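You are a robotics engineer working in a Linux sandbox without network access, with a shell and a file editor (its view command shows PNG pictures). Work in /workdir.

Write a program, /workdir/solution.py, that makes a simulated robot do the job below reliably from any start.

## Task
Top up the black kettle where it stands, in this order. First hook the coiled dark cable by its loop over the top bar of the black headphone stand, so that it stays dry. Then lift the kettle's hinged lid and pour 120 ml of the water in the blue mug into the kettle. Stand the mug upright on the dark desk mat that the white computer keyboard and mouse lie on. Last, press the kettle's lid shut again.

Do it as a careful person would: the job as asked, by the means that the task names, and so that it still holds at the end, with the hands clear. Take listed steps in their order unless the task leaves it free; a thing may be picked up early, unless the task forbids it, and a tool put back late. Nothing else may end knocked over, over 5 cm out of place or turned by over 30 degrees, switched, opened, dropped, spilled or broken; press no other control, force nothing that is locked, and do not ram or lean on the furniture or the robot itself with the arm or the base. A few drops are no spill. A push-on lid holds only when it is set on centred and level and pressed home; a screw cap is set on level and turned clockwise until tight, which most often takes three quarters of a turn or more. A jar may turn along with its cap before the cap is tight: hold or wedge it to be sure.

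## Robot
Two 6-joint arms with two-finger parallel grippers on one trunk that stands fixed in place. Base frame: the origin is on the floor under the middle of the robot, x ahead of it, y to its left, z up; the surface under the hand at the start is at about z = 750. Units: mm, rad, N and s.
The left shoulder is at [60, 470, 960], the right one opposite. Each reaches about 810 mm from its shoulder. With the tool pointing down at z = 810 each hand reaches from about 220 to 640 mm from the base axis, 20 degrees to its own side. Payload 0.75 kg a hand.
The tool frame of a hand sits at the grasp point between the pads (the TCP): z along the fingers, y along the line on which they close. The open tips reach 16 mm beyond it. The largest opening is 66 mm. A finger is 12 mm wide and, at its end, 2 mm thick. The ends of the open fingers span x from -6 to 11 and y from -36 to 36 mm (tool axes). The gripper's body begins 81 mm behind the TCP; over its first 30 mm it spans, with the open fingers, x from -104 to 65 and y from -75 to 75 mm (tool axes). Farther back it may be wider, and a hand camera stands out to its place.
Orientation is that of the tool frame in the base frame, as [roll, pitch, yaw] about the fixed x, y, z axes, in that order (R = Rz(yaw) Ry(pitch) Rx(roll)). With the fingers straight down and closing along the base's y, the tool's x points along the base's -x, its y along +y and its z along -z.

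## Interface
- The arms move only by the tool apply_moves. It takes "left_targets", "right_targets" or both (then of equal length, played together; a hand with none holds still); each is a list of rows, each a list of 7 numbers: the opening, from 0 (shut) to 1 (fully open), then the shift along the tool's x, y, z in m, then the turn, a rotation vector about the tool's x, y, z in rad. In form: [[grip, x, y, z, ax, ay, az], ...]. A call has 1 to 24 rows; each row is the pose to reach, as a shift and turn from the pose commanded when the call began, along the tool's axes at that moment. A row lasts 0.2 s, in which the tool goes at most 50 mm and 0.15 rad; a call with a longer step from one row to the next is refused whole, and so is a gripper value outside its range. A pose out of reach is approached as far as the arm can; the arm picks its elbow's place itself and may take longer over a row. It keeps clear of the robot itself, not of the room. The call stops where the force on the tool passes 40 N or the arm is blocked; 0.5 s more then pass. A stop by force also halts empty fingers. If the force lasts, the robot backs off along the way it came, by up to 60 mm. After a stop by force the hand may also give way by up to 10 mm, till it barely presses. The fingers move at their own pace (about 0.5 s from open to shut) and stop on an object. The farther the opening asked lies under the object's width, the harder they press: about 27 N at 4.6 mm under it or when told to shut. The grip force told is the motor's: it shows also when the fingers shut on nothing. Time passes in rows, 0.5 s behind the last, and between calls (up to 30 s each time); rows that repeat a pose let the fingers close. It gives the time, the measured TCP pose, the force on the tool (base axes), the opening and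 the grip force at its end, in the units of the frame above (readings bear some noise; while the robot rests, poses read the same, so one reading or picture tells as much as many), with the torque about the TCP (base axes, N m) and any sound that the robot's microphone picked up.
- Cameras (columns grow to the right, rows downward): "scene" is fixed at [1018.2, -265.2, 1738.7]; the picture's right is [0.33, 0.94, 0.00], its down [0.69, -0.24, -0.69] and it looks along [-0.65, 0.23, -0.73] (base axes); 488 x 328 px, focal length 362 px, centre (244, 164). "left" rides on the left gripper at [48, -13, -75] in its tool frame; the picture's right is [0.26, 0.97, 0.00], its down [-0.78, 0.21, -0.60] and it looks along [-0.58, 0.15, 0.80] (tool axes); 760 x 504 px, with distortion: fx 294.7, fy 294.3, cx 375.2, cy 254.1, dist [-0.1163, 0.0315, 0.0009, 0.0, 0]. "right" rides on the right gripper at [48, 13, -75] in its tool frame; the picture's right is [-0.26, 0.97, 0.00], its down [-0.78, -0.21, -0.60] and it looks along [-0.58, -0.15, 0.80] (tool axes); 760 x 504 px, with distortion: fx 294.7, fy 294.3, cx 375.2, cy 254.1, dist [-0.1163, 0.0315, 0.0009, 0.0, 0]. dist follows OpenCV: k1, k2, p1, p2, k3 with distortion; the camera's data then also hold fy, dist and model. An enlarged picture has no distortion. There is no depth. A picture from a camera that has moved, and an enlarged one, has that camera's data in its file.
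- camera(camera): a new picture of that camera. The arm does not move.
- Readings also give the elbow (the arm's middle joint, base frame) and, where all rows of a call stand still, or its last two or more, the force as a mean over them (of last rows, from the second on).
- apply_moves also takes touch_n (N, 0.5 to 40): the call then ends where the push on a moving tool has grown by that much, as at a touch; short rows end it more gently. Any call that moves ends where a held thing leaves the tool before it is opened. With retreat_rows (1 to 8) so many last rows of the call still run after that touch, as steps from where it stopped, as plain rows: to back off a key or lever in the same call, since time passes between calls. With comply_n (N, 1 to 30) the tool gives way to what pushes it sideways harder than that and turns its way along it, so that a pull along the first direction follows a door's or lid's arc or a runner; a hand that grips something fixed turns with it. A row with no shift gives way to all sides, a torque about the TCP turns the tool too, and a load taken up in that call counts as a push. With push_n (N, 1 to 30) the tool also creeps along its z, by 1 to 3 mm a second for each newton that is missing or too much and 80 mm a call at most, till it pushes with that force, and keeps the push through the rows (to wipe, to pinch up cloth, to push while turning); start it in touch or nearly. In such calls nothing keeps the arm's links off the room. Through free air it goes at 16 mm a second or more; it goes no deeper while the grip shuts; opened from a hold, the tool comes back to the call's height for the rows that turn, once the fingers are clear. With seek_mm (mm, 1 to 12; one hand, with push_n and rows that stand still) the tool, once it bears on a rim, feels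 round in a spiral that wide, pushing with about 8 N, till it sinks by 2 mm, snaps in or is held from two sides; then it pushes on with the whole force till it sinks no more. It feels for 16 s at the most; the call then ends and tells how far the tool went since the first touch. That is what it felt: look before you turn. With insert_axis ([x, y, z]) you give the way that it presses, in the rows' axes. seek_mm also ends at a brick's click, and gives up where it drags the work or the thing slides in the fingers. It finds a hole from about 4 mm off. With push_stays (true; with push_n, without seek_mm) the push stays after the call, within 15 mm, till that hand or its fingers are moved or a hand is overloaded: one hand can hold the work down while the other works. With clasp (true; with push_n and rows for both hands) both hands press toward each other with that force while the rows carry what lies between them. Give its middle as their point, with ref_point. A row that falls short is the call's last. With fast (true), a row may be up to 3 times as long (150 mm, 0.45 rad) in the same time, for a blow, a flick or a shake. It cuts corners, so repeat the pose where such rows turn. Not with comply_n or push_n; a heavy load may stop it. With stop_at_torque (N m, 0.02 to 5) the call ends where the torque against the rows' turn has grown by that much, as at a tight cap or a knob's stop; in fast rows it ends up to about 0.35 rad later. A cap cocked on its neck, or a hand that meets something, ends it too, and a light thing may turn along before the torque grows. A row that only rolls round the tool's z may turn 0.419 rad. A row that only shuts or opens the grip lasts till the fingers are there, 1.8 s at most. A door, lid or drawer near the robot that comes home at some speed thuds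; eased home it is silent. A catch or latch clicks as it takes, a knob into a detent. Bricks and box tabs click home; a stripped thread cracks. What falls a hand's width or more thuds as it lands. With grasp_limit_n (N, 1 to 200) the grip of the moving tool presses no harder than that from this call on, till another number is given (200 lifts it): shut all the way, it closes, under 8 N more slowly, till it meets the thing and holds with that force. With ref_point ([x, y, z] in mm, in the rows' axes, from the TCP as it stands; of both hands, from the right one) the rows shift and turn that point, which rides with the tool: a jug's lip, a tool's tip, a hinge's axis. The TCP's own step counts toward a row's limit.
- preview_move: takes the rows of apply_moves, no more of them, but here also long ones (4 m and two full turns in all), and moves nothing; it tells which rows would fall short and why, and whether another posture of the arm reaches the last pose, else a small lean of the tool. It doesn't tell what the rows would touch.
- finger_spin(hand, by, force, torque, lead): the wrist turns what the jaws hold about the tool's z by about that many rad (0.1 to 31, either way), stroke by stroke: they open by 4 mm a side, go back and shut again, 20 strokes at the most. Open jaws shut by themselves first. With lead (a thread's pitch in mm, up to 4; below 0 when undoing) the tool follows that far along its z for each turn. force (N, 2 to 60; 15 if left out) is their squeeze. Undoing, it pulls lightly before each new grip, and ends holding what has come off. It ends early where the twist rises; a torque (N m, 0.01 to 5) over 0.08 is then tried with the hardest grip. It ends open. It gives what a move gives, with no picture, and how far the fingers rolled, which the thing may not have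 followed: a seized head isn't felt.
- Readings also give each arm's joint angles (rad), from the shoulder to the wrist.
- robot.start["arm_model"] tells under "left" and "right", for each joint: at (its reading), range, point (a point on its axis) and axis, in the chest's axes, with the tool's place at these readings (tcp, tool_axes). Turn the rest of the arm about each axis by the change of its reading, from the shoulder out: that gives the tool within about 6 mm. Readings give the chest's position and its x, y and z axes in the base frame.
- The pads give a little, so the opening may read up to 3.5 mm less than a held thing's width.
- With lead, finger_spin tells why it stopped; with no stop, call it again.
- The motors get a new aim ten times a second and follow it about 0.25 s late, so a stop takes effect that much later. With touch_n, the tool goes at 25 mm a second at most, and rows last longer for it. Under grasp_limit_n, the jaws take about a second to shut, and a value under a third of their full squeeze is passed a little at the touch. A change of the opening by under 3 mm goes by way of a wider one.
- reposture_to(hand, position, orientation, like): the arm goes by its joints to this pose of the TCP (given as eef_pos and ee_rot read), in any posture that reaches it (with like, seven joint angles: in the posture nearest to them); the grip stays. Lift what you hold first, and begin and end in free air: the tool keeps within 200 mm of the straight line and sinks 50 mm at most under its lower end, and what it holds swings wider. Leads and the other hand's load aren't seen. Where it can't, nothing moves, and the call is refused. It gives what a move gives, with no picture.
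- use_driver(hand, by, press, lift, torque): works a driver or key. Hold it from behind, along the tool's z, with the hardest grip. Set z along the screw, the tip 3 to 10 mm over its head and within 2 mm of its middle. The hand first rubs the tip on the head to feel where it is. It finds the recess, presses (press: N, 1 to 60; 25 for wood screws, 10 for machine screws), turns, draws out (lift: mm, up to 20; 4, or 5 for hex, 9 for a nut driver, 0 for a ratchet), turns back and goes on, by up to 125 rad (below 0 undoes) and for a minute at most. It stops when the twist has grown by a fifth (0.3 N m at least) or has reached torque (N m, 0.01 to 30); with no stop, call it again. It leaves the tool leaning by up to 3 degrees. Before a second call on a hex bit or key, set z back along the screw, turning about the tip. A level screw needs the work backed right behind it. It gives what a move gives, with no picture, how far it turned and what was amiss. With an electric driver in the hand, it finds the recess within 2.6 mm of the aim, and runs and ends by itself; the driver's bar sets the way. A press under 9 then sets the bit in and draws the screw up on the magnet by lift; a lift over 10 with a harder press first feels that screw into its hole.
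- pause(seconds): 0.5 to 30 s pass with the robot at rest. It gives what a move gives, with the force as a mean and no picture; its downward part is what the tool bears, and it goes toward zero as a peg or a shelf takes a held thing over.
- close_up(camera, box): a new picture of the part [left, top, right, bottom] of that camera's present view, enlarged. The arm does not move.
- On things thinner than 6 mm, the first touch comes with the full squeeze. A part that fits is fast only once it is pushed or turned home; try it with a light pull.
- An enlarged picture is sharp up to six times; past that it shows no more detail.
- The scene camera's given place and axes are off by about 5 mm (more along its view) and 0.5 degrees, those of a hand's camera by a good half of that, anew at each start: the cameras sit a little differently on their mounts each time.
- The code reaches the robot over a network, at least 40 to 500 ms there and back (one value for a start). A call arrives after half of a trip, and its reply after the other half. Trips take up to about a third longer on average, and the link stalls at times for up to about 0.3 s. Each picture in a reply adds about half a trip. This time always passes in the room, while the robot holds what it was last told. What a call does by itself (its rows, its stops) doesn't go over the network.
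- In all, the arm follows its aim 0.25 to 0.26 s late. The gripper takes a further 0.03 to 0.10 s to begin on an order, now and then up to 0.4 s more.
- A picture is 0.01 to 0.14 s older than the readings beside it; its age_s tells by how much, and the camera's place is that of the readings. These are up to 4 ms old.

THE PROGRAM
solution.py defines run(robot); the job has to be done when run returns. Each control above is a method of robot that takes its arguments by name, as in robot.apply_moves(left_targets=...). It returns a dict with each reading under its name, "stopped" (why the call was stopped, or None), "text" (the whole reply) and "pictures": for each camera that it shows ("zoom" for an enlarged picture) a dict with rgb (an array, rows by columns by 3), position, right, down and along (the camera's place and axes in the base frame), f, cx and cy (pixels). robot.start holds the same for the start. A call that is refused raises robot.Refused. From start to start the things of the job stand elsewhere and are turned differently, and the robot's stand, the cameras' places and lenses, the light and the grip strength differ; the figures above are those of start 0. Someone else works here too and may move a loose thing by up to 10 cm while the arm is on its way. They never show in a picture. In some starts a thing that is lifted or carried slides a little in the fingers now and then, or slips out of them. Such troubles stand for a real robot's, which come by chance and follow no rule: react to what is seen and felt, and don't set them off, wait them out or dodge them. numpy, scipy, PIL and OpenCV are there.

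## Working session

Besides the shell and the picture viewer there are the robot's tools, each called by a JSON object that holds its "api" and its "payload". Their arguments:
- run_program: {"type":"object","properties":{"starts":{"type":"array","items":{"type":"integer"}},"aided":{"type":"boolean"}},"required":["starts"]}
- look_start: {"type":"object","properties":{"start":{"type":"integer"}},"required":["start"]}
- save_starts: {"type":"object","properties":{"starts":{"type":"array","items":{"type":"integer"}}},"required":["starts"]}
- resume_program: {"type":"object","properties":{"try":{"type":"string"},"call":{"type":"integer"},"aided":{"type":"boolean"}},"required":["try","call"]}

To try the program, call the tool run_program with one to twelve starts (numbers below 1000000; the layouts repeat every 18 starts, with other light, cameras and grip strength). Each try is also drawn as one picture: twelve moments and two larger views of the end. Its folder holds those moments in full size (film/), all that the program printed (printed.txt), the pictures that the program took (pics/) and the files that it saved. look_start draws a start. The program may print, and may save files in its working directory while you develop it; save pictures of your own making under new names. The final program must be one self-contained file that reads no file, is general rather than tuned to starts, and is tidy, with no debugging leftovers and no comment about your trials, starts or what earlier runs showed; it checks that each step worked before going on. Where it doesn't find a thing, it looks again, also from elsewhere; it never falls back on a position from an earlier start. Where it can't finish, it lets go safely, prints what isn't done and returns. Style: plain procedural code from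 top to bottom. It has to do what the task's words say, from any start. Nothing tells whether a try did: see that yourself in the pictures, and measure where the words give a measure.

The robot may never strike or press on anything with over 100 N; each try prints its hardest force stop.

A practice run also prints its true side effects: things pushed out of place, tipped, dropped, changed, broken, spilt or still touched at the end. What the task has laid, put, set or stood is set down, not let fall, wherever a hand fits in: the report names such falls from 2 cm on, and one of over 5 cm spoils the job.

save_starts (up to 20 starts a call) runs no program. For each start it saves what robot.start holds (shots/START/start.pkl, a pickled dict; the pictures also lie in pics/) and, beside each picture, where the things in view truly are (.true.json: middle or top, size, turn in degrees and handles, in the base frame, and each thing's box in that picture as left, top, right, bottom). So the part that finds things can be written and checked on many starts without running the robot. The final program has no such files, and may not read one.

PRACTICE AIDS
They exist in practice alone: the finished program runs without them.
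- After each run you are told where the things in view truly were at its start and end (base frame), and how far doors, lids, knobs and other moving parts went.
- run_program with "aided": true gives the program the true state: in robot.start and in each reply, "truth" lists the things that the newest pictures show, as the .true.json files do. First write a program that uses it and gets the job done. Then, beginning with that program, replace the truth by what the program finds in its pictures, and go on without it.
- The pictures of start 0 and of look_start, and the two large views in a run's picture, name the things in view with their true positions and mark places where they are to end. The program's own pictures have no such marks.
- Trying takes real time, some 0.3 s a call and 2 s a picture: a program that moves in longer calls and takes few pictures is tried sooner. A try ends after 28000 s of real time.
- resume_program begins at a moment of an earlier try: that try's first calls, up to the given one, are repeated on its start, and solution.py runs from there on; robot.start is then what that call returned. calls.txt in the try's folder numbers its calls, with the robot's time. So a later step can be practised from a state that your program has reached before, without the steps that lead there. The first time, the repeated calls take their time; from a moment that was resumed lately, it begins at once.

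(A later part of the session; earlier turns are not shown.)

```bash
cd /workdir/dev; cat p3_things.py
```

```text
# ---------------------------------------------------------------- shapes of the things
# Each has its origin on the desk under its axis. Its x points to the kettle's or the mug's handle, to the
# tip of the stand's bar or to the cable's plugs.

def spaced(corners, step):
    """Points along a polyline and its directions there."""
    corners = np.array(corners, float)
    length = np.r_[0, np.cumsum(np.linalg.norm(np.diff(corners, axis=0), axis=1))]
    marks = (np.arange(int(length[-1] / step) + 1) + 0.5) * length[-1] / (int(length[-1] / step) + 1)
    ahead, behind = (np.column_stack([np.interp(marks + d, length, c) for c in corners.T]) for d in (0.3, -0.3))
    return (ahead + behind) / 2, unit(ahead - behind)


def arc(radius, z, first=0, last=360):
    return radius * heading(np.linspace(first, last, 61) * DEG) + z * Z


def make_shape(edges=(), rods=(), cones=(), circles=(), guards=(), step=6.0):
    """edges: polylines; rods: (polyline, radius); cones: (x, lower z, its radius, upper z, its radius);
    circles: (radius, z) to search by; guards: rods that only serve for keeping clear."""
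    lines = [spaced(edge, step) for edge in edges] + [np.zeros((2, 0, 3))]
    tubes = [np.column_stack([*spaced(line, step)]) for line, _ in rods]
    tubes = [np.column_stack([t, np.tile([radius, 0], (len(t), 1))]) for t, (_, radius) in zip(tubes, rods)]
    for x, z0, r0, z1, r1 in cones:
        if z1 - z0 > 25:
            at, way = spaced([(x, 0, z0), (x, 0, z1)], step)
            tubes.append(np.column_stack([at, way, np.interp(at[:, 2], (z0, z1), (r0, r1)), np.full(len(at), (r1 - r0) / (z1 - z0))]))
    points, tubes = np.vstack([p for p, _ in lines]), np.vstack(tubes + [np.zeros((0, 8))])
    extent = np.vstack([points, tubes[:, :3]])
    middle = (extent.min(0) + extent.max(0)) / 2
    return SimpleNamespace(
        points=points, ways=np.vstack([d for _, d in lines]), cones=cones, circles=circles, tubes=tubes,
        middle=middle, size=np.linalg.norm(extent - middle, axis=1).max() + 25,
        rods=[(np.array(a, float), np.array(b, float), r) for line, r in (*rods, *guards) for a, b in zip(line, line[1:])])


MUG_RADIUS, MUG_HEIGHT, MUG_BORE, MUG_FLOOR = 39.0, 95.0, 34.3, 6.0
EAR = [([(41, y, 76), (50, y, 80), (60, y, 76), (68, y, 66), (71, y, 54), (68, y, 40), (60, y, 27), (50, y, 20), (41, y, 16)], 4)
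       for y in (-3, 3)]
HANDLE = spaced([(50, 0, 82), (62, 0, 78), (70, 0, 67), (73, 0, 54), (70, 0, 39), (61, 0, 26), (50, 0, 18)], 4)[0]
MUG = make_shape(
    edges=[arc(MUG_RADIUS - 1.2, MUG_HEIGHT - 0.4), arc(MUG_RADIUS - 1, 1)], cones=[(0, 0, MUG_RADIUS, MUG_HEIGHT - 1, MUG_RADIUS)],
    rods=EAR, circles=[(MUG_RADIUS - 1.2, MUG_HEIGHT)], step=4.0)

RIM, RIM_RADIUS, HINGE, KNOB, LID_OPEN = 196.0, 59.0, np.array([62.0, 0, 199]), np.array([-13.0, 0, 221]), 82 * DEG
SPOUT = [(-30, 51, RIM), (-46, 35, RIM), (-60, 19, RIM), (-72, 8, RIM), (-77, 0, RIM)]
KETTLE = make_shape(
    edges=[arc(RIM_RADIUS, RIM, -120, 120), SPOUT, SPOUT * np.array([1, -1, 1]), arc(77, 4)],
    cones=[(0, 0, 78, RIM - 2, RIM_RADIUS), (-45, 170, 20, RIM - 2, 30)],
    rods=[([(66, 0, 174), (100, 0, 173), (117, 0, 166), (126, 0, 150), (129, 0, 70), (122, 0, 52), (105, 0, 43), (78, 0, 42)], 11.5),
          ([(40, -69, 22), (55, -95, 22)], 8)],
    circles=[(RIM_RADIUS, RIM), (77, 4)])
LID = make_shape(
    edges=[arc(57.5, 200, -133, 133), [(-39, -41, 200), (-39, 41, 200)], arc(11, KNOB[2]) + KNOB[0] * X],
    cones=[(7, 188, 44, 204, 48), (KNOB[0], 205, 5, 225, 11)], step=4.0,
    guards=[([*arc(53, 198, -133, 133)[::10], (-36, -39, 198)], 7)])
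LID_KNOB = make_shape(edges=[arc(11, KNOB[2]) + KNOB[0] * X], cones=LID.cones[1:], step=2.0)

BAR, BAR_RADIUS, POST, BEND, TIP = 262.0, 8.0, -36.0, 52.0, np.array([66.0, 0, 272])
STAND = make_shape(
    edges=[arc(65, 8)], cones=[(0, 0, 65, 8, 65)], circles=[(65, 8)],
    rods=[([(POST, 0, 12), (POST, 0, BAR - 8)], 6.5), ([(POST + 4, 0, BAR), (BEND, 0, BAR), TIP], BAR_RADIUS)], step=5.0)

COIL, COIL_HALF, COIL_Z = 29.5, 5.0, 6.0
CABLE = make_shape(
    edges=[[(53, y, 6), (85, y, 5)] for y in (17.5, 6.5, -8.5, -15.5)] + [[(86, 7, 5), (86, 17, 5)], [(86, -9, 5), (86, -15, 5)]],
    rods=[([tuple(p) for p in arc(COIL, COIL_Z)[::3]], COIL_HALF), ([(36, 15, 4), (42, 12, 4), (52, 12, 4)], 1.3),
          ([(35, -15, 4), (42, -12, 4), (52, -12, 4)], 1.3)],
    circles=[(COIL - COIL_HALF, COIL_Z), (COIL + COIL_HALF, COIL_Z)], step=3.0)
LOOP = make_shape(rods=[(arc(COIL - 1, 0)[::3], COIL_HALF - 1)], step=3.0)
SHAPES = {"kettle": KETTLE, "mug": MUG, "stand": STAND, "cable": CABLE, "lid": LID}


def lid_pose(kettle, angle):
    return kettle @ shift(HINGE) @ turn(Y, angle) @ shift(-HINGE)


def distance_to(shape, points):
    """Signed distance of points, in a shape's own axes, from its solids."""
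    nearest = np.full(points.shape[:-1], 1e4)
    for x, z0, r0, z1, r1 in shape.cones:
        z = points[..., 2]
        side = np.hypot(points[..., 0] - x, points[..., 1]) - np.interp(z, (z0, z1), (r0, r1))
        end = np.maximum(z0 - z, z - z1)
        nearest = np.minimum(nearest, np.where((side > 0) & (end > 0), np.hypot(side, end), np.maximum(side, end)))
    for a, b, radius in shape.rods:
        along = np.clip((points - a) @ (b - a) / ((b - a) @ (b - a)), 0, 1)
        nearest = np.minimum(nearest, np.linalg.norm(points - a - along[..., None] * (b - a), axis=-1) - radius)
    return nearest


def behind_cones(shape, points, eye):
    """Whether a shape's thick parts hide points from an eye, all in its own axes."""
    steps = np.array([3, 6, 10, 15, 22, 30, 45, 60, 80, 100, 125, 150, 180, 220, 260, 300, 350.0])
    steps = np.minimum(steps, np.linalg.norm(eye - points, axis=1)[:, None])
    along = points[:, None] + steps[..., None] * unit(eye - points)[:, None]
    return (distance_to(SimpleNamespace(cones=shape.cones, rods=()), along) < -1.0).any(1)


# A finger as two convex solids: faces (a, b, c, d) with a x + b y + c z + d < 0 inside, and y counted outward from its pad.
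FINGER_SOLIDS = np.array([[[0, -1, -0.075, 1.2], [0, 1, 0.39, -8.2], [0, 0, 1, -16], [-1, 0, 0.33, -10.3], [1, 0.38, 0.33, -13], [0, 0, -1, -49]],
                          [[0, -1, -0.075, 1.2], [0, 1, 0, -26], [0, 0, 1, 45], [-1, 0, 0, -30], [1, 0, 0, -24], [0, 0, -1, -72]]])


def behind_balls(balls, points, eye):
    """Whether balls hide points from an eye."""
    sight, toward = unit(eye - points)[..., None, :], balls[..., None, :, :3] - points[..., None, :]
    along = (toward * sight).sum(-1)
    return (((toward ** 2).sum(-1) - along ** 2 < balls[..., None, :, 3] ** 2)
            & (along > 0) & (along < np.linalg.norm(eye - points, axis=-1)[..., None])).any(-1)


def behind_robot(view, points):
    hidden = behind_balls(view.screen, points, view.pose[:3, 3])
    return hidden if view.camera == "scene" else hidden | behind_fingers(view, points)


def behind_fingers(view, points):
    hidden = np.zeros(len(points), bool)
    local = placed(inverse(view.tool), np.vstack([view.pose[:3, 3], points]))
    for side, faces in product((-1, 1), FINGER_SOLIDS):
        outside = (local * [1, side, 1] - view.width / 2 * Y) @ faces[:, :3].T + faces[:, 3] - 2.0
        slope = outside[1:] - outside[0]
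        cross = -outside[0] / np.where(np.abs(slope) < 1e-9, 1e-9, slope)
        hidden |= np.where(slope < 0, cross, 0).max(1) < np.where(slope >= 0, cross, 1).min(1).clip(max=1)
    return hidden


def outline(shape, eye):
    """Points and directions of the edges that a shape shows to an eye, in its own axes."""
    at, way, radius, slope = shape.tubes[:, :3], shape.tubes[:, 3:6], shape.tubes[:, 6], shape.tubes[:, 7]
    height = ((eye - at) * way).sum(1)
    toward = eye - at - height[:, None] * way
    cosine = (radius + slope * height) / np.maximum(np.linalg.norm(toward, axis=1), 1e-6)
    keep = (np.abs(cosine) < 0.95) & (np.abs(height) < 8 * np.linalg.norm(toward, axis=1))
    points, ways = [shape.points], [shape.ways]
    for side in (-1, 1):
        sine = side * np.sqrt(1 - np.minimum(cosine ** 2, 1))
        out = cosine[:, None] * unit(toward) + sine[:, None] * np.cross(way, unit(toward))
        points.append((at + radius[:, None] * out)[keep])
        ways.append((way + slope[:, None] * out)[keep])
    points, ways = np.vstack(points), np.vstack(ways)
    shown = ~behind_cones(shape, points, eye)
    return points[shown], ways[shown]


def in_sight(view, points, blockers=()):
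    """Pixels of base points, and whether neither the robot nor the (shape, pose) blockers hide them."""
    pixels, seen = project(view, points)
    seen &= ~behind_robot(view, points)
    for shape, pose in blockers:
        seen &= ~behind_cones(shape, placed(inverse(pose), points), eye_in(pose, view))
    return pixels, seen


def eye_in(pose, view):
    return (inverse(pose) @ view.pose)[:3, 3]


def visible_outline(view, shape, pose, blockers=()):
    """The outline's points in view: in the shape's axes, as pixels, and the edge's normal there."""
    points, ways = outline(shape, eye_in(pose, view))
    pixels, seen = in_sight(view, placed(pose, points), blockers)
    along = unit(project(view, placed(pose, points + 0.5 * ways))[0] - pixels)
    return points[seen], pixels[seen], along[seen][:, ::-1] * [-1, 1]


# ---------------------------------------------------------------- finding the things

def tensor(rgb, sigma):
    """Strength and doubled direction of the colour edges of a picture."""
    shade = blur(np.log(rgb.astype(np.float32) + 8), sigma)
    gx, gy = (cv2.Sobel(shade, cv2.CV_32F, *order, scale=1 / 8) for order in ((1, 0), (0, 1)))
    return np.dstack([(gx * gx + gy * gy).mean(-1), (gx * gx - gy * gy).mean(-1), (2 * gx * gy).mean(-1)])


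def edges_of(view):
    if "edges" not in view.cache:
        view.cache["edges"] = tensor(view.rgb, 0.9)
    return view.cache["edges"]


def lined_up(edges, normals):
    """From -1 to 1: how well clear edges have these normals."""
    nx, ny = normals[..., 0], normals[..., 1]
    return (edges[..., 1] * (nx * nx - ny * ny) + edges[..., 2] * 2 * nx * ny) / (edges[..., 0] + 0.014 ** 2)


def support(views, parts, blockers=(), slack=1.0):
    """Share of the outlines of (shape, pose) parts that the views show as edges, give or take `slack` mm."""
    total, count = 0.0, 0
    for view, (shape, pose) in product(views, parts):
        points, pixels, normals = visible_outline(view, shape, pose, blockers)
        if len(points):
            size = slack * view.f / np.linalg.norm(placed(pose, points) - view.pose[:3, 3], axis=1)
            across = pixels[:, None] + (size[:, None] * np.linspace(-1, 1, 5))[..., None] * normals[:, None]
            total += (np.maximum(lined_up(sample(edges_of(view), across), normals[:, None]), 0) ** 3).max(1).sum()
            count += len(points)
    return total / (count + 30)


def edge_matches(view, shape, pose, reach, blockers):
    """Outline points with the likeliest edge within `reach` mm: points, edge pixels, normals, mm for a pixel."""
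    points, pixels, normals = visible_outline(view, shape, pose, blockers)
    if not len(points):
        return points, pixels, normals, np.zeros(0)
    size = np.linalg.norm(placed(pose, points) - view.pose[:3, 3], axis=1) / view.f
    steps = np.linspace(-1, 1, 2 * int(np.clip(reach / np.median(size), 4, 40)) + 1)
    offsets = np.maximum(reach / size, 2.5)[:, None] * steps
    edges = sample(edges_of(view), pixels[:, None] + offsets[..., None] * normals[:, None])
    strength = np.sqrt(edges[..., 0])
    worth = np.maximum(lined_up(edges, normals[:, None]), 0) ** 3 * strength ** 0.4 * np.exp(-steps ** 2)
    worth[:, 1:-1] *= (strength[:, 1:-1] >= strength[:, :-2]) & (strength[:, 1:-1] >= strength[:, 2:])
    rows, best = np.arange(len(points)), worth[:, 1:-1].argmax(1) + 1
    fine = peak_offset(strength[rows, best - 1], strength[rows, best], strength[rows, best + 1]).clip(-1, 1)
    found = pixels + (offsets[rows, best] + fine * (offsets[:, 1] - offsets[:, 0]))[:, None] * normals
    keep = worth[rows, best] > 0.015
    return points[keep], found[keep], normals[keep], size[keep]


# The mug's rounded lip and foot: the ring's radius and height, the rounding's radius and the angle up to which it is blue.
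MUG_LIP, MUG_FOOT, MUG_TAPER = (36.75, 92.7, 2.3, 60 * DEG), (32.5, 5.5, 5.5, 86 * DEG), 0.012


def mug_edges(eye):
    """The mug's outline for an eye, in its own axes: points, directions, ways across, and where blue lies behind and white ahead."""
    out, edges = heading(np.arange(0, 360, 3) * DEG), []
    for up, (ring, height, rounding, glaze) in ((1, MUG_LIP), (-1, MUG_FOOT)):
        toward = wrap(np.arctan2(up * (eye[2] - height), out @ eye - ring) - glaze)
        span = np.arccos(np.minimum(rounding / np.hypot(eye[2] - height, out @ eye - ring), 1))
        angle = glaze + np.clip(0, toward - span, toward + span)
        shown = (angle > 0) & ((angle <= glaze) | (up > 0 and eye[2] > MUG_HEIGHT + 0.1 * np.linalg.norm(eye)))
        normal, side = np.cos(angle)[:, None] * out + up * np.sin(angle)[:, None] * Z, np.sign(glaze - angle)
        across = up * np.cross(normal, np.cross(Z, out)) * (side == 0)[:, None] + side[:, None] * normal
        edges.append(np.column_stack([ring * out + height * Z + rounding * normal, np.cross(Z, out), across, side >= 0, side <= 0])[shown])
    if np.hypot(*eye[:2]) > 1.2 * MUG_RADIUS:
        for side in heading(np.arctan2(eye[1], eye[0]) + np.array([-1, 1]) * np.arccos(MUG_RADIUS / np.hypot(*eye[:2]))):
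            edges.append([(*(MUG_RADIUS - MUG_TAPER * (MUG_LIP[1] - z)) * side[:2], z, *Z, *side, 1, 0) for z in range(8, 90, 2)])
    return np.split(np.vstack(edges), [3, 6, 9, 10], axis=1)


def blue_and_white(view):
    if "colours" not in view.cache:
        colour = blur(view.rgb, 0.8)
        view.cache["colours"] = np.dstack([colour[..., 2] - colour[..., 0], 0.5 * colour[..., 0]]) / (blur(colour.mean(-1), 12) + 12)[..., None]
    return view.cache["colours"]


def mug_matches(view, shape, pose, reach, blockers):
    """Like edge_matches, for the borders of the mug's blue outside and of its white rim."""
    points, ways, outward, blue, white = mug_edges(eye_in(pose, view))
    pixels, seen = in_sight(view, placed(pose, points))
    normals = unit(project(view, placed(pose, points + 0.5 * ways))[0] - pixels)[:, ::-1] * [-1, 1]
    normals *= np.sign((normals * (project(view, placed(pose, points + 0.5 * outward))[0] - pixels)).sum(1, keepdims=True))
    size = np.linalg.norm(placed(pose, points) - view.pose[:3, 3], axis=1) / view.f
    steps = np.linspace(-1, 1, 121)
    across = pixels[:, None] + (np.maximum(reach / size, 5)[:, None] * steps)[..., None] * normals[:, None]
    behind, ahead = (sample(blue_and_white(view), across + d * normals[:, None]) for d in (-1.5, 1.5))
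    fall = (blue * (behind - ahead)[..., 0] * (behind[..., 0] > 0.03) + white * (ahead - behind)[..., 1] * (ahead[..., 0] < 0.15))
    rows, best = np.arange(len(points)), (fall * np.exp(-0.7 * steps ** 2)).argmax(1)
    keep = seen & (fall[rows, best] > 0.12)
    return points[keep], across[rows, best][keep], normals[keep], size[keep]


def fit_outline(views, parts_at, spread, reaches, blockers=(), matcher=edge_matches):
    """The unknowns x for which the (shape, pose) parts of parts_at(x) lie on the views' edges."""
    x = np.zeros(len(spread))
    for reach in reaches:
        found = [(view, k, *matcher(view, shape, pose, reach, blockers))
                 for view, (k, (shape, pose)) in product(views, enumerate(parts_at(x)))]

        def errors(x):
            parts = parts_at(x)
            return np.concatenate([((project(view, placed(parts[k][1], points))[0] - pixels) * normals).sum(1) * size / 2
                                   for view, k, points, pixels, normals, size in found])
        x = least_squares(errors, x, spread, reach / 8, 3)
    return x


def parts_of(w, name, pose):
    parts = [(SHAPES[name], pose)]
    return parts + [(LID, lid_pose(pose, w.lid))] if name == "kettle" else parts


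def blockers_for(w, name):
    return [(SHAPES[other], pose) for other, pose in w.things.items() if other != name and other in ("kettle", "mug")]


def fit_standing(w, name, views, pose, reaches, spread=(20, 20, 0.01, 0.4)):
    """Fits the place and the turn of a thing that stands upright."""
    def moved(x):
        return shift(x[:3]) @ pose @ turn(Z, x[3])
    return moved(fit_outline(views, lambda x: parts_of(w, name, moved(x)), spread, reaches, blockers_for(w, name)))


def fit_mug(view, mug, reaches, tilts, axis=X):
    """Fits the mug's place and tilt to a view; also gives the shares of its rim and of its whole outline that show.
    tilts: about how far it may tilt around a base axis, and across that."""
    def moved(x):
        return mug @ shift(0, 0, 85) @ twist(np.r_[x[0] * around + x[1] * np.cross(Z, around), x[2:]]) @ shift(0, 0, -85)
    around = unit(axis @ mug[:3, :3] * [1, 1, 0])
    pose = moved(fit_outline([view], lambda x: [(MUG, moved(x))], [*tilts, 10, 10, 10], reaches, matcher=mug_matches))
    points, pixels, normals, size = mug_matches(view, MUG, pose, 1.5, ())
    close = np.abs(((project(view, placed(pose, points))[0] - pixels) * normals).sum(1) * size) < 0.7
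    return pose, np.sum(close & (points[:, 2] > MUG_LIP[1])) / 120, close.sum() / 260


def by_handle(views, mug, blockers=()):
    """The mug's pose, turned to where its handle shows blue beside it, or else as little as it takes to hide the handle."""
    angles = np.arange(-180, 180, 3) * DEG
    points = placed(turn(Z, angles), HANDLE).reshape(-1, 3)
    total, count = 0, 8
    for view in views:
        pixels, seen = in_sight(view, placed(mug, points), blockers)
        sight = points[:, None] + np.arange(-120, 121, 6.0)[:, None] * unit(eye_in(mug, view) - points)[:, None]
        seen &= distance_to(SimpleNamespace(cones=MUG.cones, rods=()), sight).min(1) > 2
        colour = np.log(sample(view.rgb, pixels) + 6.0)
        total = total + (np.clip(4 * (colour[:, 2] - colour[:, 0]) + 0.2, -1, 1) * seen).reshape(len(angles), -1).sum(1)
        count = count + seen.reshape(len(angles), -1).sum(1)
    worth = ndimage.gaussian_filter1d(total / count, 1.5, mode="wrap") + 0.2 / (1 + (angles / 0.6) ** 2)
    return mug @ turn(Z, angles[worth.argmax()])


def circle_votes(views, circles, grid):
    """For each point of a desk grid, how clearly the views show level circles around it."""
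    votes = 0
    for radius, z in circles:
        span = np.arange(-int(radius / CELL) - 4, int(radius / CELL) + 5) * CELL
        dy, dx = np.meshgrid(span, span, indexing="ij")
        band = np.exp(-0.5 * ((np.hypot(dx, dy) - radius) / 2.0) ** 2) / (dx ** 2 + dy ** 2 + 1)
        field, cover = 0, 0
        for view in views:
            pixels, seen = project(view, grid + z * Z)
            if seen.any():
                edges = tensor(sample(view.rgb, pixels), 0.7)
                seen = ndimage.minimum_filter(seen, 5)
                field = field + edges[..., 1:] * (seen / (edges[..., 0] + 0.02 ** 2))[..., None]
                cover = cover + seen
        if np.any(cover):
            total = (band * (dx ** 2 + dy ** 2)).sum()
            votes = votes + (cv2.filter2D(field[..., 0], -1, band * (dx ** 2 - dy ** 2) / total)
                             + cv2.filter2D(field[..., 1], -1, band * 2 * dx * dy / total)) / np.sqrt(blur(cover, radius / CELL / 2) + 1)
    return votes + np.zeros(grid.shape[:2])


def likely_turns(w, name, views, spot):
    """The few poses of a thing at a spot that agree best with the views."""
    if name == "mug":
        return [by_handle(views, fit_standing(w, name, views, shift(spot), (7, 4)), blockers_for(w, name))]
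    turns = shift(spot) @ turn(Z, np.arange(0, 360, 8) * DEG)
    worth = np.array([support(views, parts_of(w, name, pose), blockers_for(w, name), 4) for pose in turns])
    tops = np.flatnonzero(worth == ndimage.maximum_filter(worth, 5, mode="wrap"))
    return turns[tops[np.argsort(-worth[tops])][:2]]


def search(w, name, views, near=None, within=140):
    """The likeliest pose of a standing thing in the views and its support; near: only around this point."""
    grid = PLAN[60:320, 100:-100]
    if near is not None:
        i, j = cell_of(near)
        cells = int((within + 90) / CELL)
        grid = PLAN[max(i - cells, 0):i + cells, max(j - cells, 0):j + cells]
    votes = circle_votes(views, SHAPES[name].circles, grid)
    peaks = (votes == ndimage.maximum_filter(votes, 9)) & (votes > 0)
    if near is not None:
        peaks &= np.linalg.norm((grid - near)[..., :2], axis=-1) < within
    spots = grid[peaks][np.argsort(-votes[peaks])]
    if name == "mug":
        spots = sorted(spots[:12], key=lambda spot: -max(len(mug_matches(view, MUG, shift(spot), 5, ())[0]) for view in views))
    blockers, best = blockers_for(w, name), (None, 0.0)
    for spot in spots[:3]:
        seeing = [view for view in views if project(view, spot + np.outer([0, 100, 200], Z))[1].any()]
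        seeing = sorted(seeing, key=lambda view: np.linalg.norm(view.pose[:3, 3] - spot) / view.f)[:8]
        for pose in likely_turns(w, name, seeing, spot) if seeing else ():
            pose = fit_standing(w, name, seeing, pose, (7, 4, 2.5))
            best = max(best, (pose, support(seeing, parts_of(w, name, pose), blockers, 1.5)), key=lambda b: b[1])
        if best[1] > 0.6:
            break
    return best


def find_mat(w):
    """The mat shows as a long, thin, dark line with the white keyboard behind it; also maps how far the things on it are."""
    maps, ridge, cover = [], 0, 0
    for view in w.views:
        if view.camera != "scene":
            image, seen = from_above([view])
            seen &= ~behind_fingers(view, PLAN.reshape(-1, 3)).reshape(seen.shape)
            maps.append(np.ma.array(image.mean(-1), mask=~seen)[::2, ::2])
            shade = np.log(image.mean(-1) + 3)
            before, behind = np.roll(shade, 2, 0), np.roll(shade, -2, 0)
            even = ndimage.minimum_filter(seen, 7) & (np.abs(before - behind) < 0.2) & (before < np.log(170))
            ridge, cover = ridge + even * np.clip(np.minimum(before, behind) - shade, 0, 0.15), cover + even
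    ridge = blur(ridge / (cover + 1), 0.6)
    yaw, depth = np.meshgrid(np.arange(-15, 15, 0.2) * DEG, np.arange(380, 720, 1.0))
    along = np.arange(-500, 700, 4.0)
    best = np.argmax([ridge[cell_of(d * X + along[:, None] * heading(row + np.pi / 2)[:, None])].mean(-1)
                      for row, d in zip(yaw, depth[:, 0])])
    inward, edge = heading(yaw.flat[best]), depth.flat[best] * X + DESK * Z
    line = ndimage.median_filter(ridge[cell_of(edge + along[:, None] * np.cross(Z, inward))], 21)
    shown = along[line > max(0.5 * np.percentile(line, 75), 0.012)]
    shade = np.ma.median(np.ma.stack(maps), 0).filled(255).repeat(2, 0).repeat(2, 1)
    inside = (PLAN - edge) @ inward
    white = (blur(shade, 1.5) > 2 * np.median(shade[(np.abs(inside) < 100) & (np.abs(PLAN[..., 1]) < 500)])) & (inside > 0)
    if len(shown) < 100 or white[(inside < MAT_DEPTH) & (PLAN[..., 1] > shown.min())].sum() < 2000:
        return None
    return SimpleNamespace(edge=edge, inward=inward, ends=(shown.min(), shown.max()),
                           clutter=CELL * ndimage.distance_transform_edt(~white & (inside < MAT_DEPTH)))


def water_level(view, mug):
    """Height of the line below which the water takes red from the mug's inside wall; None unless one line stands out."""
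    heights = np.arange(12, 80, 0.25)
    wall = MUG_BORE * heading(np.arange(0, 360, 2) * DEG) + heights[:, None, None] * Z
    eye = eye_in(mug, view)
    mouth = wall + (MUG_HEIGHT - wall[..., 2:]) / (eye[2] - wall[..., 2:]) * (eye - wall)
    facing = (unit(wall - eye) * unit(wall * [1, 1, 0])).sum(-1)
    pixels, seen = in_sight(view, placed(mug, wall.reshape(-1, 3)))
    shown = seen.reshape(facing.shape) & (np.hypot(mouth[..., 0], mouth[..., 1]) < MUG_BORE - 2) & (facing > 0.3)
    tint = (sample(np.log(blur(view.rgb, 0.8) + 5), pixels) @ [-1, 1, 0]).reshape(facing.shape)
    both, levels = shown[:-6] & shown[6:], heights[3:-3]
    change = (np.clip(tint[:-6] - tint[6:], -0.06, 0.06) * both).sum(1) / (both.sum(1) + 10)
    level = levels[change.argmax()]
    return level if change.max() > max(0.02, 1.4 * change[np.abs(levels - level) > 4].max()) else None
```

```bash
cd /workdir/dev; cat p4_plan.py p5_look.py
```

```text
# ---------------------------------------------------------------- keeping clear
# Arms and what they hold are sets of balls: rows of x, y, z and radius.

FINGER = np.array([(x, 1.2 - 0.075 * z + r, z, r) for z in (14, 9, 2, -8, -21, -37, -56) for r in [3.5 - 0.157 * z]
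                   for x in np.linspace(0.33 * z - 10.3 + r, 15.5 - 0.47 * z - r, 3)])
PALM = np.array([(x, y, -83, 16) for x in (-11, 16) for y in (-61, -37, -12, 12, 37, 61)]
                + [(50, y, -80, 19) for y in (-18, 18)] + [(-5, 0, z, 41) for z in (-120, -160, -200)]
                + [(-85, y, z, 27) for y in (-10, 10) for z in (-108, -128)] + [(-50, 0, -135, 28)], float)
LOADS = {"mug": np.array([(0, 0, z, 40) for z in (35, 55, 68)] + [(*p, 9) for p in spaced(arc(32, 88), 16)[0]]
                         + [(*p, 9) for p in spaced(arc(32, 8), 16)[0]] + [(*a, 8) for a, _, _ in MUG.rods]),
         "cable": np.array([(*p, 6) for p in spaced(arc(COIL, COIL_Z), 9)[0]]
                           + [(x, y, 6, 7) for x in (44, 56, 68, 80) for y in (-12, 12)])}
PLATFORM = np.array([182, 842])   # the front and the top of the robot's stand


def has(arm, name):
    return arm.load is not None and arm.load.name == name


def finger_balls(width):
    one = FINGER + [0, width / 2, 0, 0]
    return np.vstack([one, one * [1, -1, 1, 1]])


def carried(pose, balls):
    at = placed(pose, balls[:, :3])
    return np.concatenate([at, np.broadcast_to(balls[:, 3:], at.shape[:-1] + (1,))], -1)


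def arm_balls(arm, q):
    """Balls of the hand's body, the forearm and the upper arm."""
    shoulder, elbow, _, tool = links(arm, q)
    return np.concatenate([carried(tool, PALM), carried(elbow, np.array([(0, 0, z, 38.0) for z in range(0, 300, 45)])),
                           carried(shoulder, np.array([(0, 0, z, 42.0) for z in (170, 235)]))], -2)


def in_the_way(arm, camera):
    """Balls of an arm that may block another camera's sight than its own, and of the cable in its hand."""
    q, balls = joints_now(arm), [np.zeros((0, 4))]
    if camera != arm.hand:
        balls += [arm_balls(arm, q), carried(tool_at(arm, q), finger_balls(arm.width))]
    if has(arm, "cable"):
        balls.append(carried(tool_at(arm, q) @ arm.load.pose, LOADS["cable"] + [0, 0, 0, 1.5]))
    return np.vstack(balls)


def obstacles(w, lid=None):
    """The things in the room by name, as (shape, pose)."""
    held = [arm.load.name for arm in w.arms.values() if arm.load]
    found = {name: (SHAPES[name], pose) for name, pose in w.things.items() if name not in held}
    if "kettle" in found:
        found["lid"] = (LID, lid_pose(w.things["kettle"], w.lid if lid is None else lid))
    return found


def room_left(w, arm, balls, skip=()):
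    """Least distance, over the last but one axis, of balls from everything that isn't skipped."""
    at, radius = balls[..., :3], balls[..., 3]
    over = np.stack([at[..., 0] - PLATFORM[0], at[..., 2] - PLATFORM[1]], -1)
    free = np.minimum(np.linalg.norm(over.clip(min=0), axis=-1), np.hypot(at[..., 0] + 60, at[..., 1]) - 90)
    if "desk" not in skip:
        free = np.minimum(free, at[..., 2] - DESK)
    if w.mat is not None:
        free = np.minimum(free, np.maximum(w.mat.clutter[cell_of(at)], at[..., 2] - DESK - 45))
    for other in w.arms.values():
        free = np.minimum(free, np.linalg.norm(at - other.shoulder + 30 * Z, axis=-1) - 85)
        if other is not arm:
            _, elbow, _, tool = links(other, joints_now(other))
            bulk = [carried(tool, np.array([(0, 0, -30, 70.0), (-20, 0, -120, 105)])),
                    carried(elbow, np.array([(0, 0, z, 55.0) for z in (0, 80, 160, 240)]))]
            if other.load:
                bulk.append(carried(tool @ other.load.pose, np.array([(10, 0, 45, 80.0)])))
            for *centre, size in np.vstack(bulk):
                free = np.minimum(free, np.linalg.norm(at - centre, axis=-1) - size)
    for name, (shape, pose) in obstacles(w).items():
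        if name not in skip:
            local = placed(inverse(pose), at)
            near = np.linalg.norm(local - shape.middle, axis=-1) < shape.size + radius + 50
            free[near] = np.minimum(free[near], distance_to(shape, local[near]))
    return np.minimum((free - radius).min(-1), 50)


def clearance(w, arm, q, width=None, touched=(), load=None, skip=()):
    """Room around the arm; the fingers and the load may meet what is `touched`, and nothing minds what is skipped."""
    tool, load = tool_at(arm, q), load or arm.load
    front = carried(tool, finger_balls(arm.opening if width is None else width))
    if load:
        front = np.concatenate([front, carried(tool @ load.pose, LOADS[load.name])], -2)
        skip = (*skip, load.name)
    return np.minimum(room_left(w, arm, front, (*touched, *skip)), room_left(w, arm, arm_balls(arm, q), skip))


def joint_path(arm, poses):
    """Joint angles along rows of poses, and the least room that each row leaves the joints (below 0: no way)."""
    q, room = joints_for(arm, poses)
    jump = np.abs(np.diff(q, axis=-2)).max((-1, -2))
    return q, np.where(jump < 1.0, room.min(-1), -1)


def tilt_of(pose):
    return np.arccos(np.clip(pose[..., 2, 2], -1, 1))


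def mug_tilt(arm, q):
    if has(arm, "mug"):
        return tilt_of(tool_at(arm, q) @ arm.load.pose)
    return np.zeros(q.shape[:-1])


def righted(mug, share=1.0):
    """The mug's pose with a share of its tilt taken out, turning about the middle of its rim."""
    top = mug[:3, 3] + MUG_HEIGHT * mug[:3, 2]
    return shift(top) @ turn(unit(np.cross(mug[:3, 2], Z)), share * tilt_of(mug)) @ shift(-top) @ mug


def carries(arm, goal):
    """Joint paths on which the held mug turns and tilts smoothly, bowed this way or that; the short and upright ones first."""
    top = arm.load.pose @ shift(0, 0, MUG_HEIGHT)
    ends = tool_at(arm, np.array([joints_now(arm), goal])) @ top
    tilts = unit(np.cross(ends[:, 2, :3], Z)) * tilt_of(ends)[:, None]
    level = ends @ turn(unit(tilts), -tilt_of(ends))
    yaws = np.arctan2(level[:, 1, 0], level[:, 0, 0])
    random, count = np.random.default_rng(0), 1500
    steady, boldness = np.linspace(0, 1, 41), np.linspace(0, 1, count)[:, None] ** 0.5
    bow = boldness * np.sin(np.pi * steady)
    moved, turned = steady + bow * random.uniform(-0.3, 0.3, (2, count, 1))
    delay = random.uniform(0.1, 5, (count, 1)) * (1 if tilt_of(ends[1]) > tilt_of(ends[0]) else -1)
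    tilt = tilts[0] + (np.expm1(delay * steady) / np.expm1(delay))[..., None] * (tilts[1] - tilts[0])
    detour = random.normal([0, 0, 70], 80, (count, 1, 3)) * np.sqrt(bow * boldness)[..., None]
    swing = wrap(yaws[1] - yaws[0])
    swing = swing - 2 * np.pi * np.sign(swing) * (np.arange(count) % 2)[:, None]
    tops = (shift(ends[0, :3, 3] + moved[..., None] * (ends[1, :3, 3] - ends[0, :3, 3]) + detour)
            @ turn(Z, yaws[0] + turned * swing) @ turn(unit(tilt), np.linalg.norm(tilt, axis=-1)))
    q, room = joint_path(arm, tops @ inverse(top))
    steps = np.abs(np.diff(q, axis=1)).max(-1)
    length = np.linalg.norm(np.diff(tops[..., :3, 3], axis=1), axis=-1).sum(1) + 100 * steps.sum(1) + 600 * steps.max(1)
    return q[ranked(300 * ease(room + 4 * DEG, 16 * DEG) - length - 700 * tilt_of(tops).mean(1), 400)]


def by_trees(arm, goal, clear):
    """A joint path to a goal, found by growing a random tree from either end; None if they don't meet."""
    start, random = joints_now(arm), np.random.default_rng(0)
    trees = [(start, None)], [(goal, None)]

    def nearest(tree, q):
        return min(tree, key=lambda node: np.abs((node[0] - q) * [3, 3, 2, 1, 1, 0.5]).sum())
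    for count in range(1500):
        ours, theirs = trees[count % 2], trees[1 - count % 2]
        aim = start + random.random() * (goal - start) + random.normal(size=6) * [0.4, 0.5, 0.5, 0.6, 0.6, 0.6]
        node = nearest(ours, aim)
        q = node[0] + (aim - node[0]) * min(1, random.uniform(0.1, 0.6) / np.abs(aim - node[0]).max())
        if mug_tilt(arm, q) > 8 * DEG:
            mug = tool_at(arm, q) @ arm.load.pose
            q = joints_for(arm, righted(mug, random.uniform(0.2, 1)) @ inverse(arm.load.pose))[0]
        if not clear(joint_line(node[0], q)):
            continue
        ours.append((q, node))
        meeting = nearest(theirs, q)
        if clear(joint_line(q, meeting[0])):
            way = []
            for node in (ours[-1], meeting)[::1 - 2 * (count % 2)]:
                way.reverse()
                while node:
                    way.append(node[0])
                    node = node[1]
            path, at = [], 0
            while at < len(way) - 1:
                ahead = next(k for k in range(len(way) - 1, at, -1) if k == at + 1 or clear(joint_line(way[at], way[k])))
                path.append(joint_line(way[at], way[ahead]))
                at = ahead
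            return np.vstack(path)
    return None


def route(w, arm, goal):
    """A joint path through free air to a goal, or None. Only near its ends may it have as little room as they have."""
    ends = np.array([joints_now(arm), goal])
    end_room, end_joints, end_tilt = clearance(w, arm, ends), joint_room(arm, ends), mug_tilt(arm, ends)
    plain = carries(arm, goal) if has(arm, "mug") else [joint_line(*ends)]

    def clear(path):
        away = np.maximum(np.abs(path[:, None] - ends).max(-1) - 0.1, 0)
        return ((joint_room(arm, path) >= np.minimum(0, (end_joints - 0.02 + 0.1 * away).min(1))).all()
                and (mug_tilt(arm, path) <= np.maximum(12 * DEG, (end_tilt + 0.05 - 0.2 * away).max(1))).all()
                and (clearance(w, arm, path) >= np.minimum(margin, (end_room - 1.5 + 40 * away).min(1))).all())
    for margin in (25, 14):
        path = next(filter(clear, plain), None)
        path = by_trees(arm, goal, clear) if path is None else path
        if path is not None:
            return path
    return None


def travel(w, arm, goal, pace=45.0):
    """Goes through free air to a joint goal; tells whether it got there."""
    path = route(w, arm, goal)
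    return path is not None and not follow(w, arm, path, pace)


def glide(w, arm, poses, pace=15.0, **options):
    """Takes the tool along straight lines through poses; tells why it didn't get there, if so."""
    poses = [tool_now(arm), *np.reshape(poses, (-1, 4, 4))]
    dense = np.vstack([between(a, b, int(max(np.multiply(gap(a, b), (0.2, 30)))) + 2)[1:] for a, b in zip(poses, poses[1:])])
    q, room = joints_for(arm, dense)
    if room.min() < -3.5 * DEG or np.abs(np.diff(np.vstack([joints_now(arm), q]), axis=0)).max() > 0.7:
        return "out of reach"
    return follow(w, arm, q, pace, **options)


# ---------------------------------------------------------------- choosing poses, and looking again

def grid(*axes):
    """All combinations of angles given in degrees."""
    return [part.ravel() * DEG for part in np.meshgrid(*axes, indexing="ij")]


def ranked(worth, count):
    """Indices of the best few that are possible at all."""
    best = np.argsort(-worth)[:count]
    return best[np.isfinite(worth[best])]


def ease(room, enough):
    """A cost for too little room: 0 with enough of it, -1 with none, and impossible below that."""
    return np.where(room > 0, -(1 - np.minimum(room / enough, 1)) ** 2, -np.inf)


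SURE = 0.45   # the support from which a thing counts as seen


def nearest_arm(w, name):
    return min(w.arms.values(), key=lambda arm: np.linalg.norm(arm.shoulder - w.things[name][:3, 3]))


def other_arm(w, arm):
    return next(other for other in w.arms.values() if other is not arm)


def rest(w, arm):
    if np.abs(joints_now(arm) - rest_joints(arm)).max() < 4 * DEG:
        return
    if not (travel(w, arm, rest_joints(arm)) or travel(w, arm, rest_joints(arm))):
        raise RuntimeError(f"the {arm.hand} arm finds no way back")


def watch(w, arm, target, distance, elevations=(50, 65, 80), bearings=range(0, 360, 30)):
    """A view of a target by the hand's camera from one of these directions; None if the arm can't get there."""
    bearing, elevation, roll = grid(bearings, elevations, np.arange(0, 360, 30))
    toward = np.cos(elevation)[:, None] * heading(bearing) + np.sin(elevation)[:, None] * Z
    way = unit(distance * Z - w.on_tool[arm.hand][:3, 3])
    askew = shift(0, 0, distance) @ turn(unit(np.cross(way, Z)), np.arccos(way[2])) @ shift(0, 0, -distance)
    q, room = joints_for(arm, aimed(target + distance * toward, target, roll) @ askew)
    sight = target + np.linspace(65, distance, 7)[:, None] * toward[:, None]
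    blocked = behind_balls(in_the_way(other_arm(w, arm), arm.hand), sight[:, -1], target)
    for shape, pose in parts_of(w, "kettle", w.things["kettle"]):
        blocked |= distance_to(shape, placed(inverse(pose), sight)).min(-1) < 22
    worth = ease(room, 15 * DEG) + ease(clearance(w, arm, q) - 15, 25) - 0.15 * np.abs(q - joints_now(arm)).max(-1) - blocked
    for k in ranked(worth, 3):
        if travel(w, arm, q[k], 20 if arm.load else 45):
            return take(w, arm.hand)
    return None


def refit(w, name, view):
    """A thing's pose as a view shows it about where it was; None if it doesn't."""
    pose = fit_standing(w, name, [view], w.things[name], (7, 4, 2.5, 1.5), (8, 8, 2, 0.1))
    if name != "mug":
        return pose if support([view], parts_of(w, name, pose), blockers_for(w, name), 1.5) > SURE else None
    mug, rim, _ = fit_mug(view, pose, (5, 3, 1.5), (0.002, 0.002))
    return by_handle([view], shift(mug[:3, 3] - pose[:3, 3]) @ pose, blockers_for(w, name)) if rim > 0.3 else None


def from_afar(w, name, beyond=0):
    """The scene camera's enlarged view of a thing's last place, if it has one."""
    return zoom_on(w, "scene", (w.things[name] @ shift(SHAPES[name].middle))[:3, 3], SHAPES[name].size + beyond)


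def confirm(w, name, view):
    """Whether a thing is still about where it was: the hand's view fits it anew, or else the scene camera vouches for it."""
    pose = refit(w, name, view)
    if pose is not None:
        w.things[name] = pose
        return True
    afar = from_afar(w, name)
    pose = refit(w, name, afar) if afar else None
    return pose is not None and np.all(np.less(gap(pose, w.things[name]), (8, 12 * DEG)))


def look_near(w, arm, name):
    """Whether the scene camera or the hand's, which goes round till it sees it, finds a thing near where it was last."""
    near, found = w.things[name][:3, 3], False
    for number, side in enumerate((0, 0, 90, 270, 180, 45, 315)):
        aim = w.things[name][:3, 3] + SHAPES[name].middle[2] * Z + (not found) * 50 * heading(side * DEG)
        bearings = np.arange(0, 360, 30) if number < 3 else side + np.arange(120, 241, 30)
        view = watch(w, arm, aim, 170 + SHAPES[name].size, bearings=bearings) if number else take(w, arm.hand)
        pose, share = search(w, name, [seen for seen in (view, from_afar(w, name, 90)) if seen], near)
        if share > SURE:
            w.things[name], found = pose, True
            if view and support([view], parts_of(w, name, pose), blockers_for(w, name), 1.5) > SURE:
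                break
    return found


def look_for(w, arm, name):
    """Finds a thing anew, near where it was last or else anywhere on the desk."""
    if look_near(w, arm, name):
        return
    rest(w, arm)
    pose, _ = search(w, name, scan_desk(w))
    if pose is not None:
        w.things[name] = pose
    if pose is None or not look_near(w, arm, name):
        raise RuntimeError(f"the {name} can't be found")


def find_things(w):
    """Finds the mat and the things in the survey, and takes further views while anything is missing."""
    spots = [(x, y, DESK + 60) for x in (330, 520) for y in (-380, 280, -120, 60)]
    while True:
        if w.mat is None:
            w.mat = find_mat(w)
            if w.mat:
                calibrate(w)
        for name in ("kettle", "mug", "stand", "cable"):
            if name not in w.things:
                pose, share = search(w, name, w.views)
                if share > SURE:
                    w.things[name] = pose
        missing = [name for name in ("kettle", "mug", "stand", "cable") if name not in w.things] + ["mat"] * (w.mat is None)
        if not missing:
            return
        if not spots:
            raise RuntimeError("can't find the " + " or the ".join(missing))
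        for spot in (spots.pop(0), spots.pop(0)):
            arm = w.arms["left" if spot[1] > 0 else "right"]
            goal = joints_for(arm, aimed(np.array([spot[0] - 60, 0.7 * spot[1] - 110 * arm.side, 1100]), spot, 0.0))[0]
            if not follow(w, arm, joint_line(joints_now(arm), goal), 45):
                w.views.append(take(w, arm.hand))
            follow(w, arm, joint_line(joints_now(arm), rest_joints(arm)), 45)


def close_in(w, arm, name, stages):
    """Takes the hand through poses given in a thing's axes, looking before each whether the thing is still there."""
    planned, way = w.things[name], []
    if not travel(w, arm, joints_for(arm, planned @ stages[0])[0]):
        return False
    for number, stage in enumerate(stages[1:], 2):
        way.append(tool_now(arm))
        if (not confirm(w, name, take(w, arm.hand)) or gap(planned, w.things[name])[1] > 25 * DEG
                or glide(w, arm, w.things[name] @ stage, 10, learn=number < len(stages))
                or gap(tool_now(arm), w.things[name] @ stage)[0] > 9):
            glide(w, arm, way[::-1], 12, learn=False)
            return False
    return True
```

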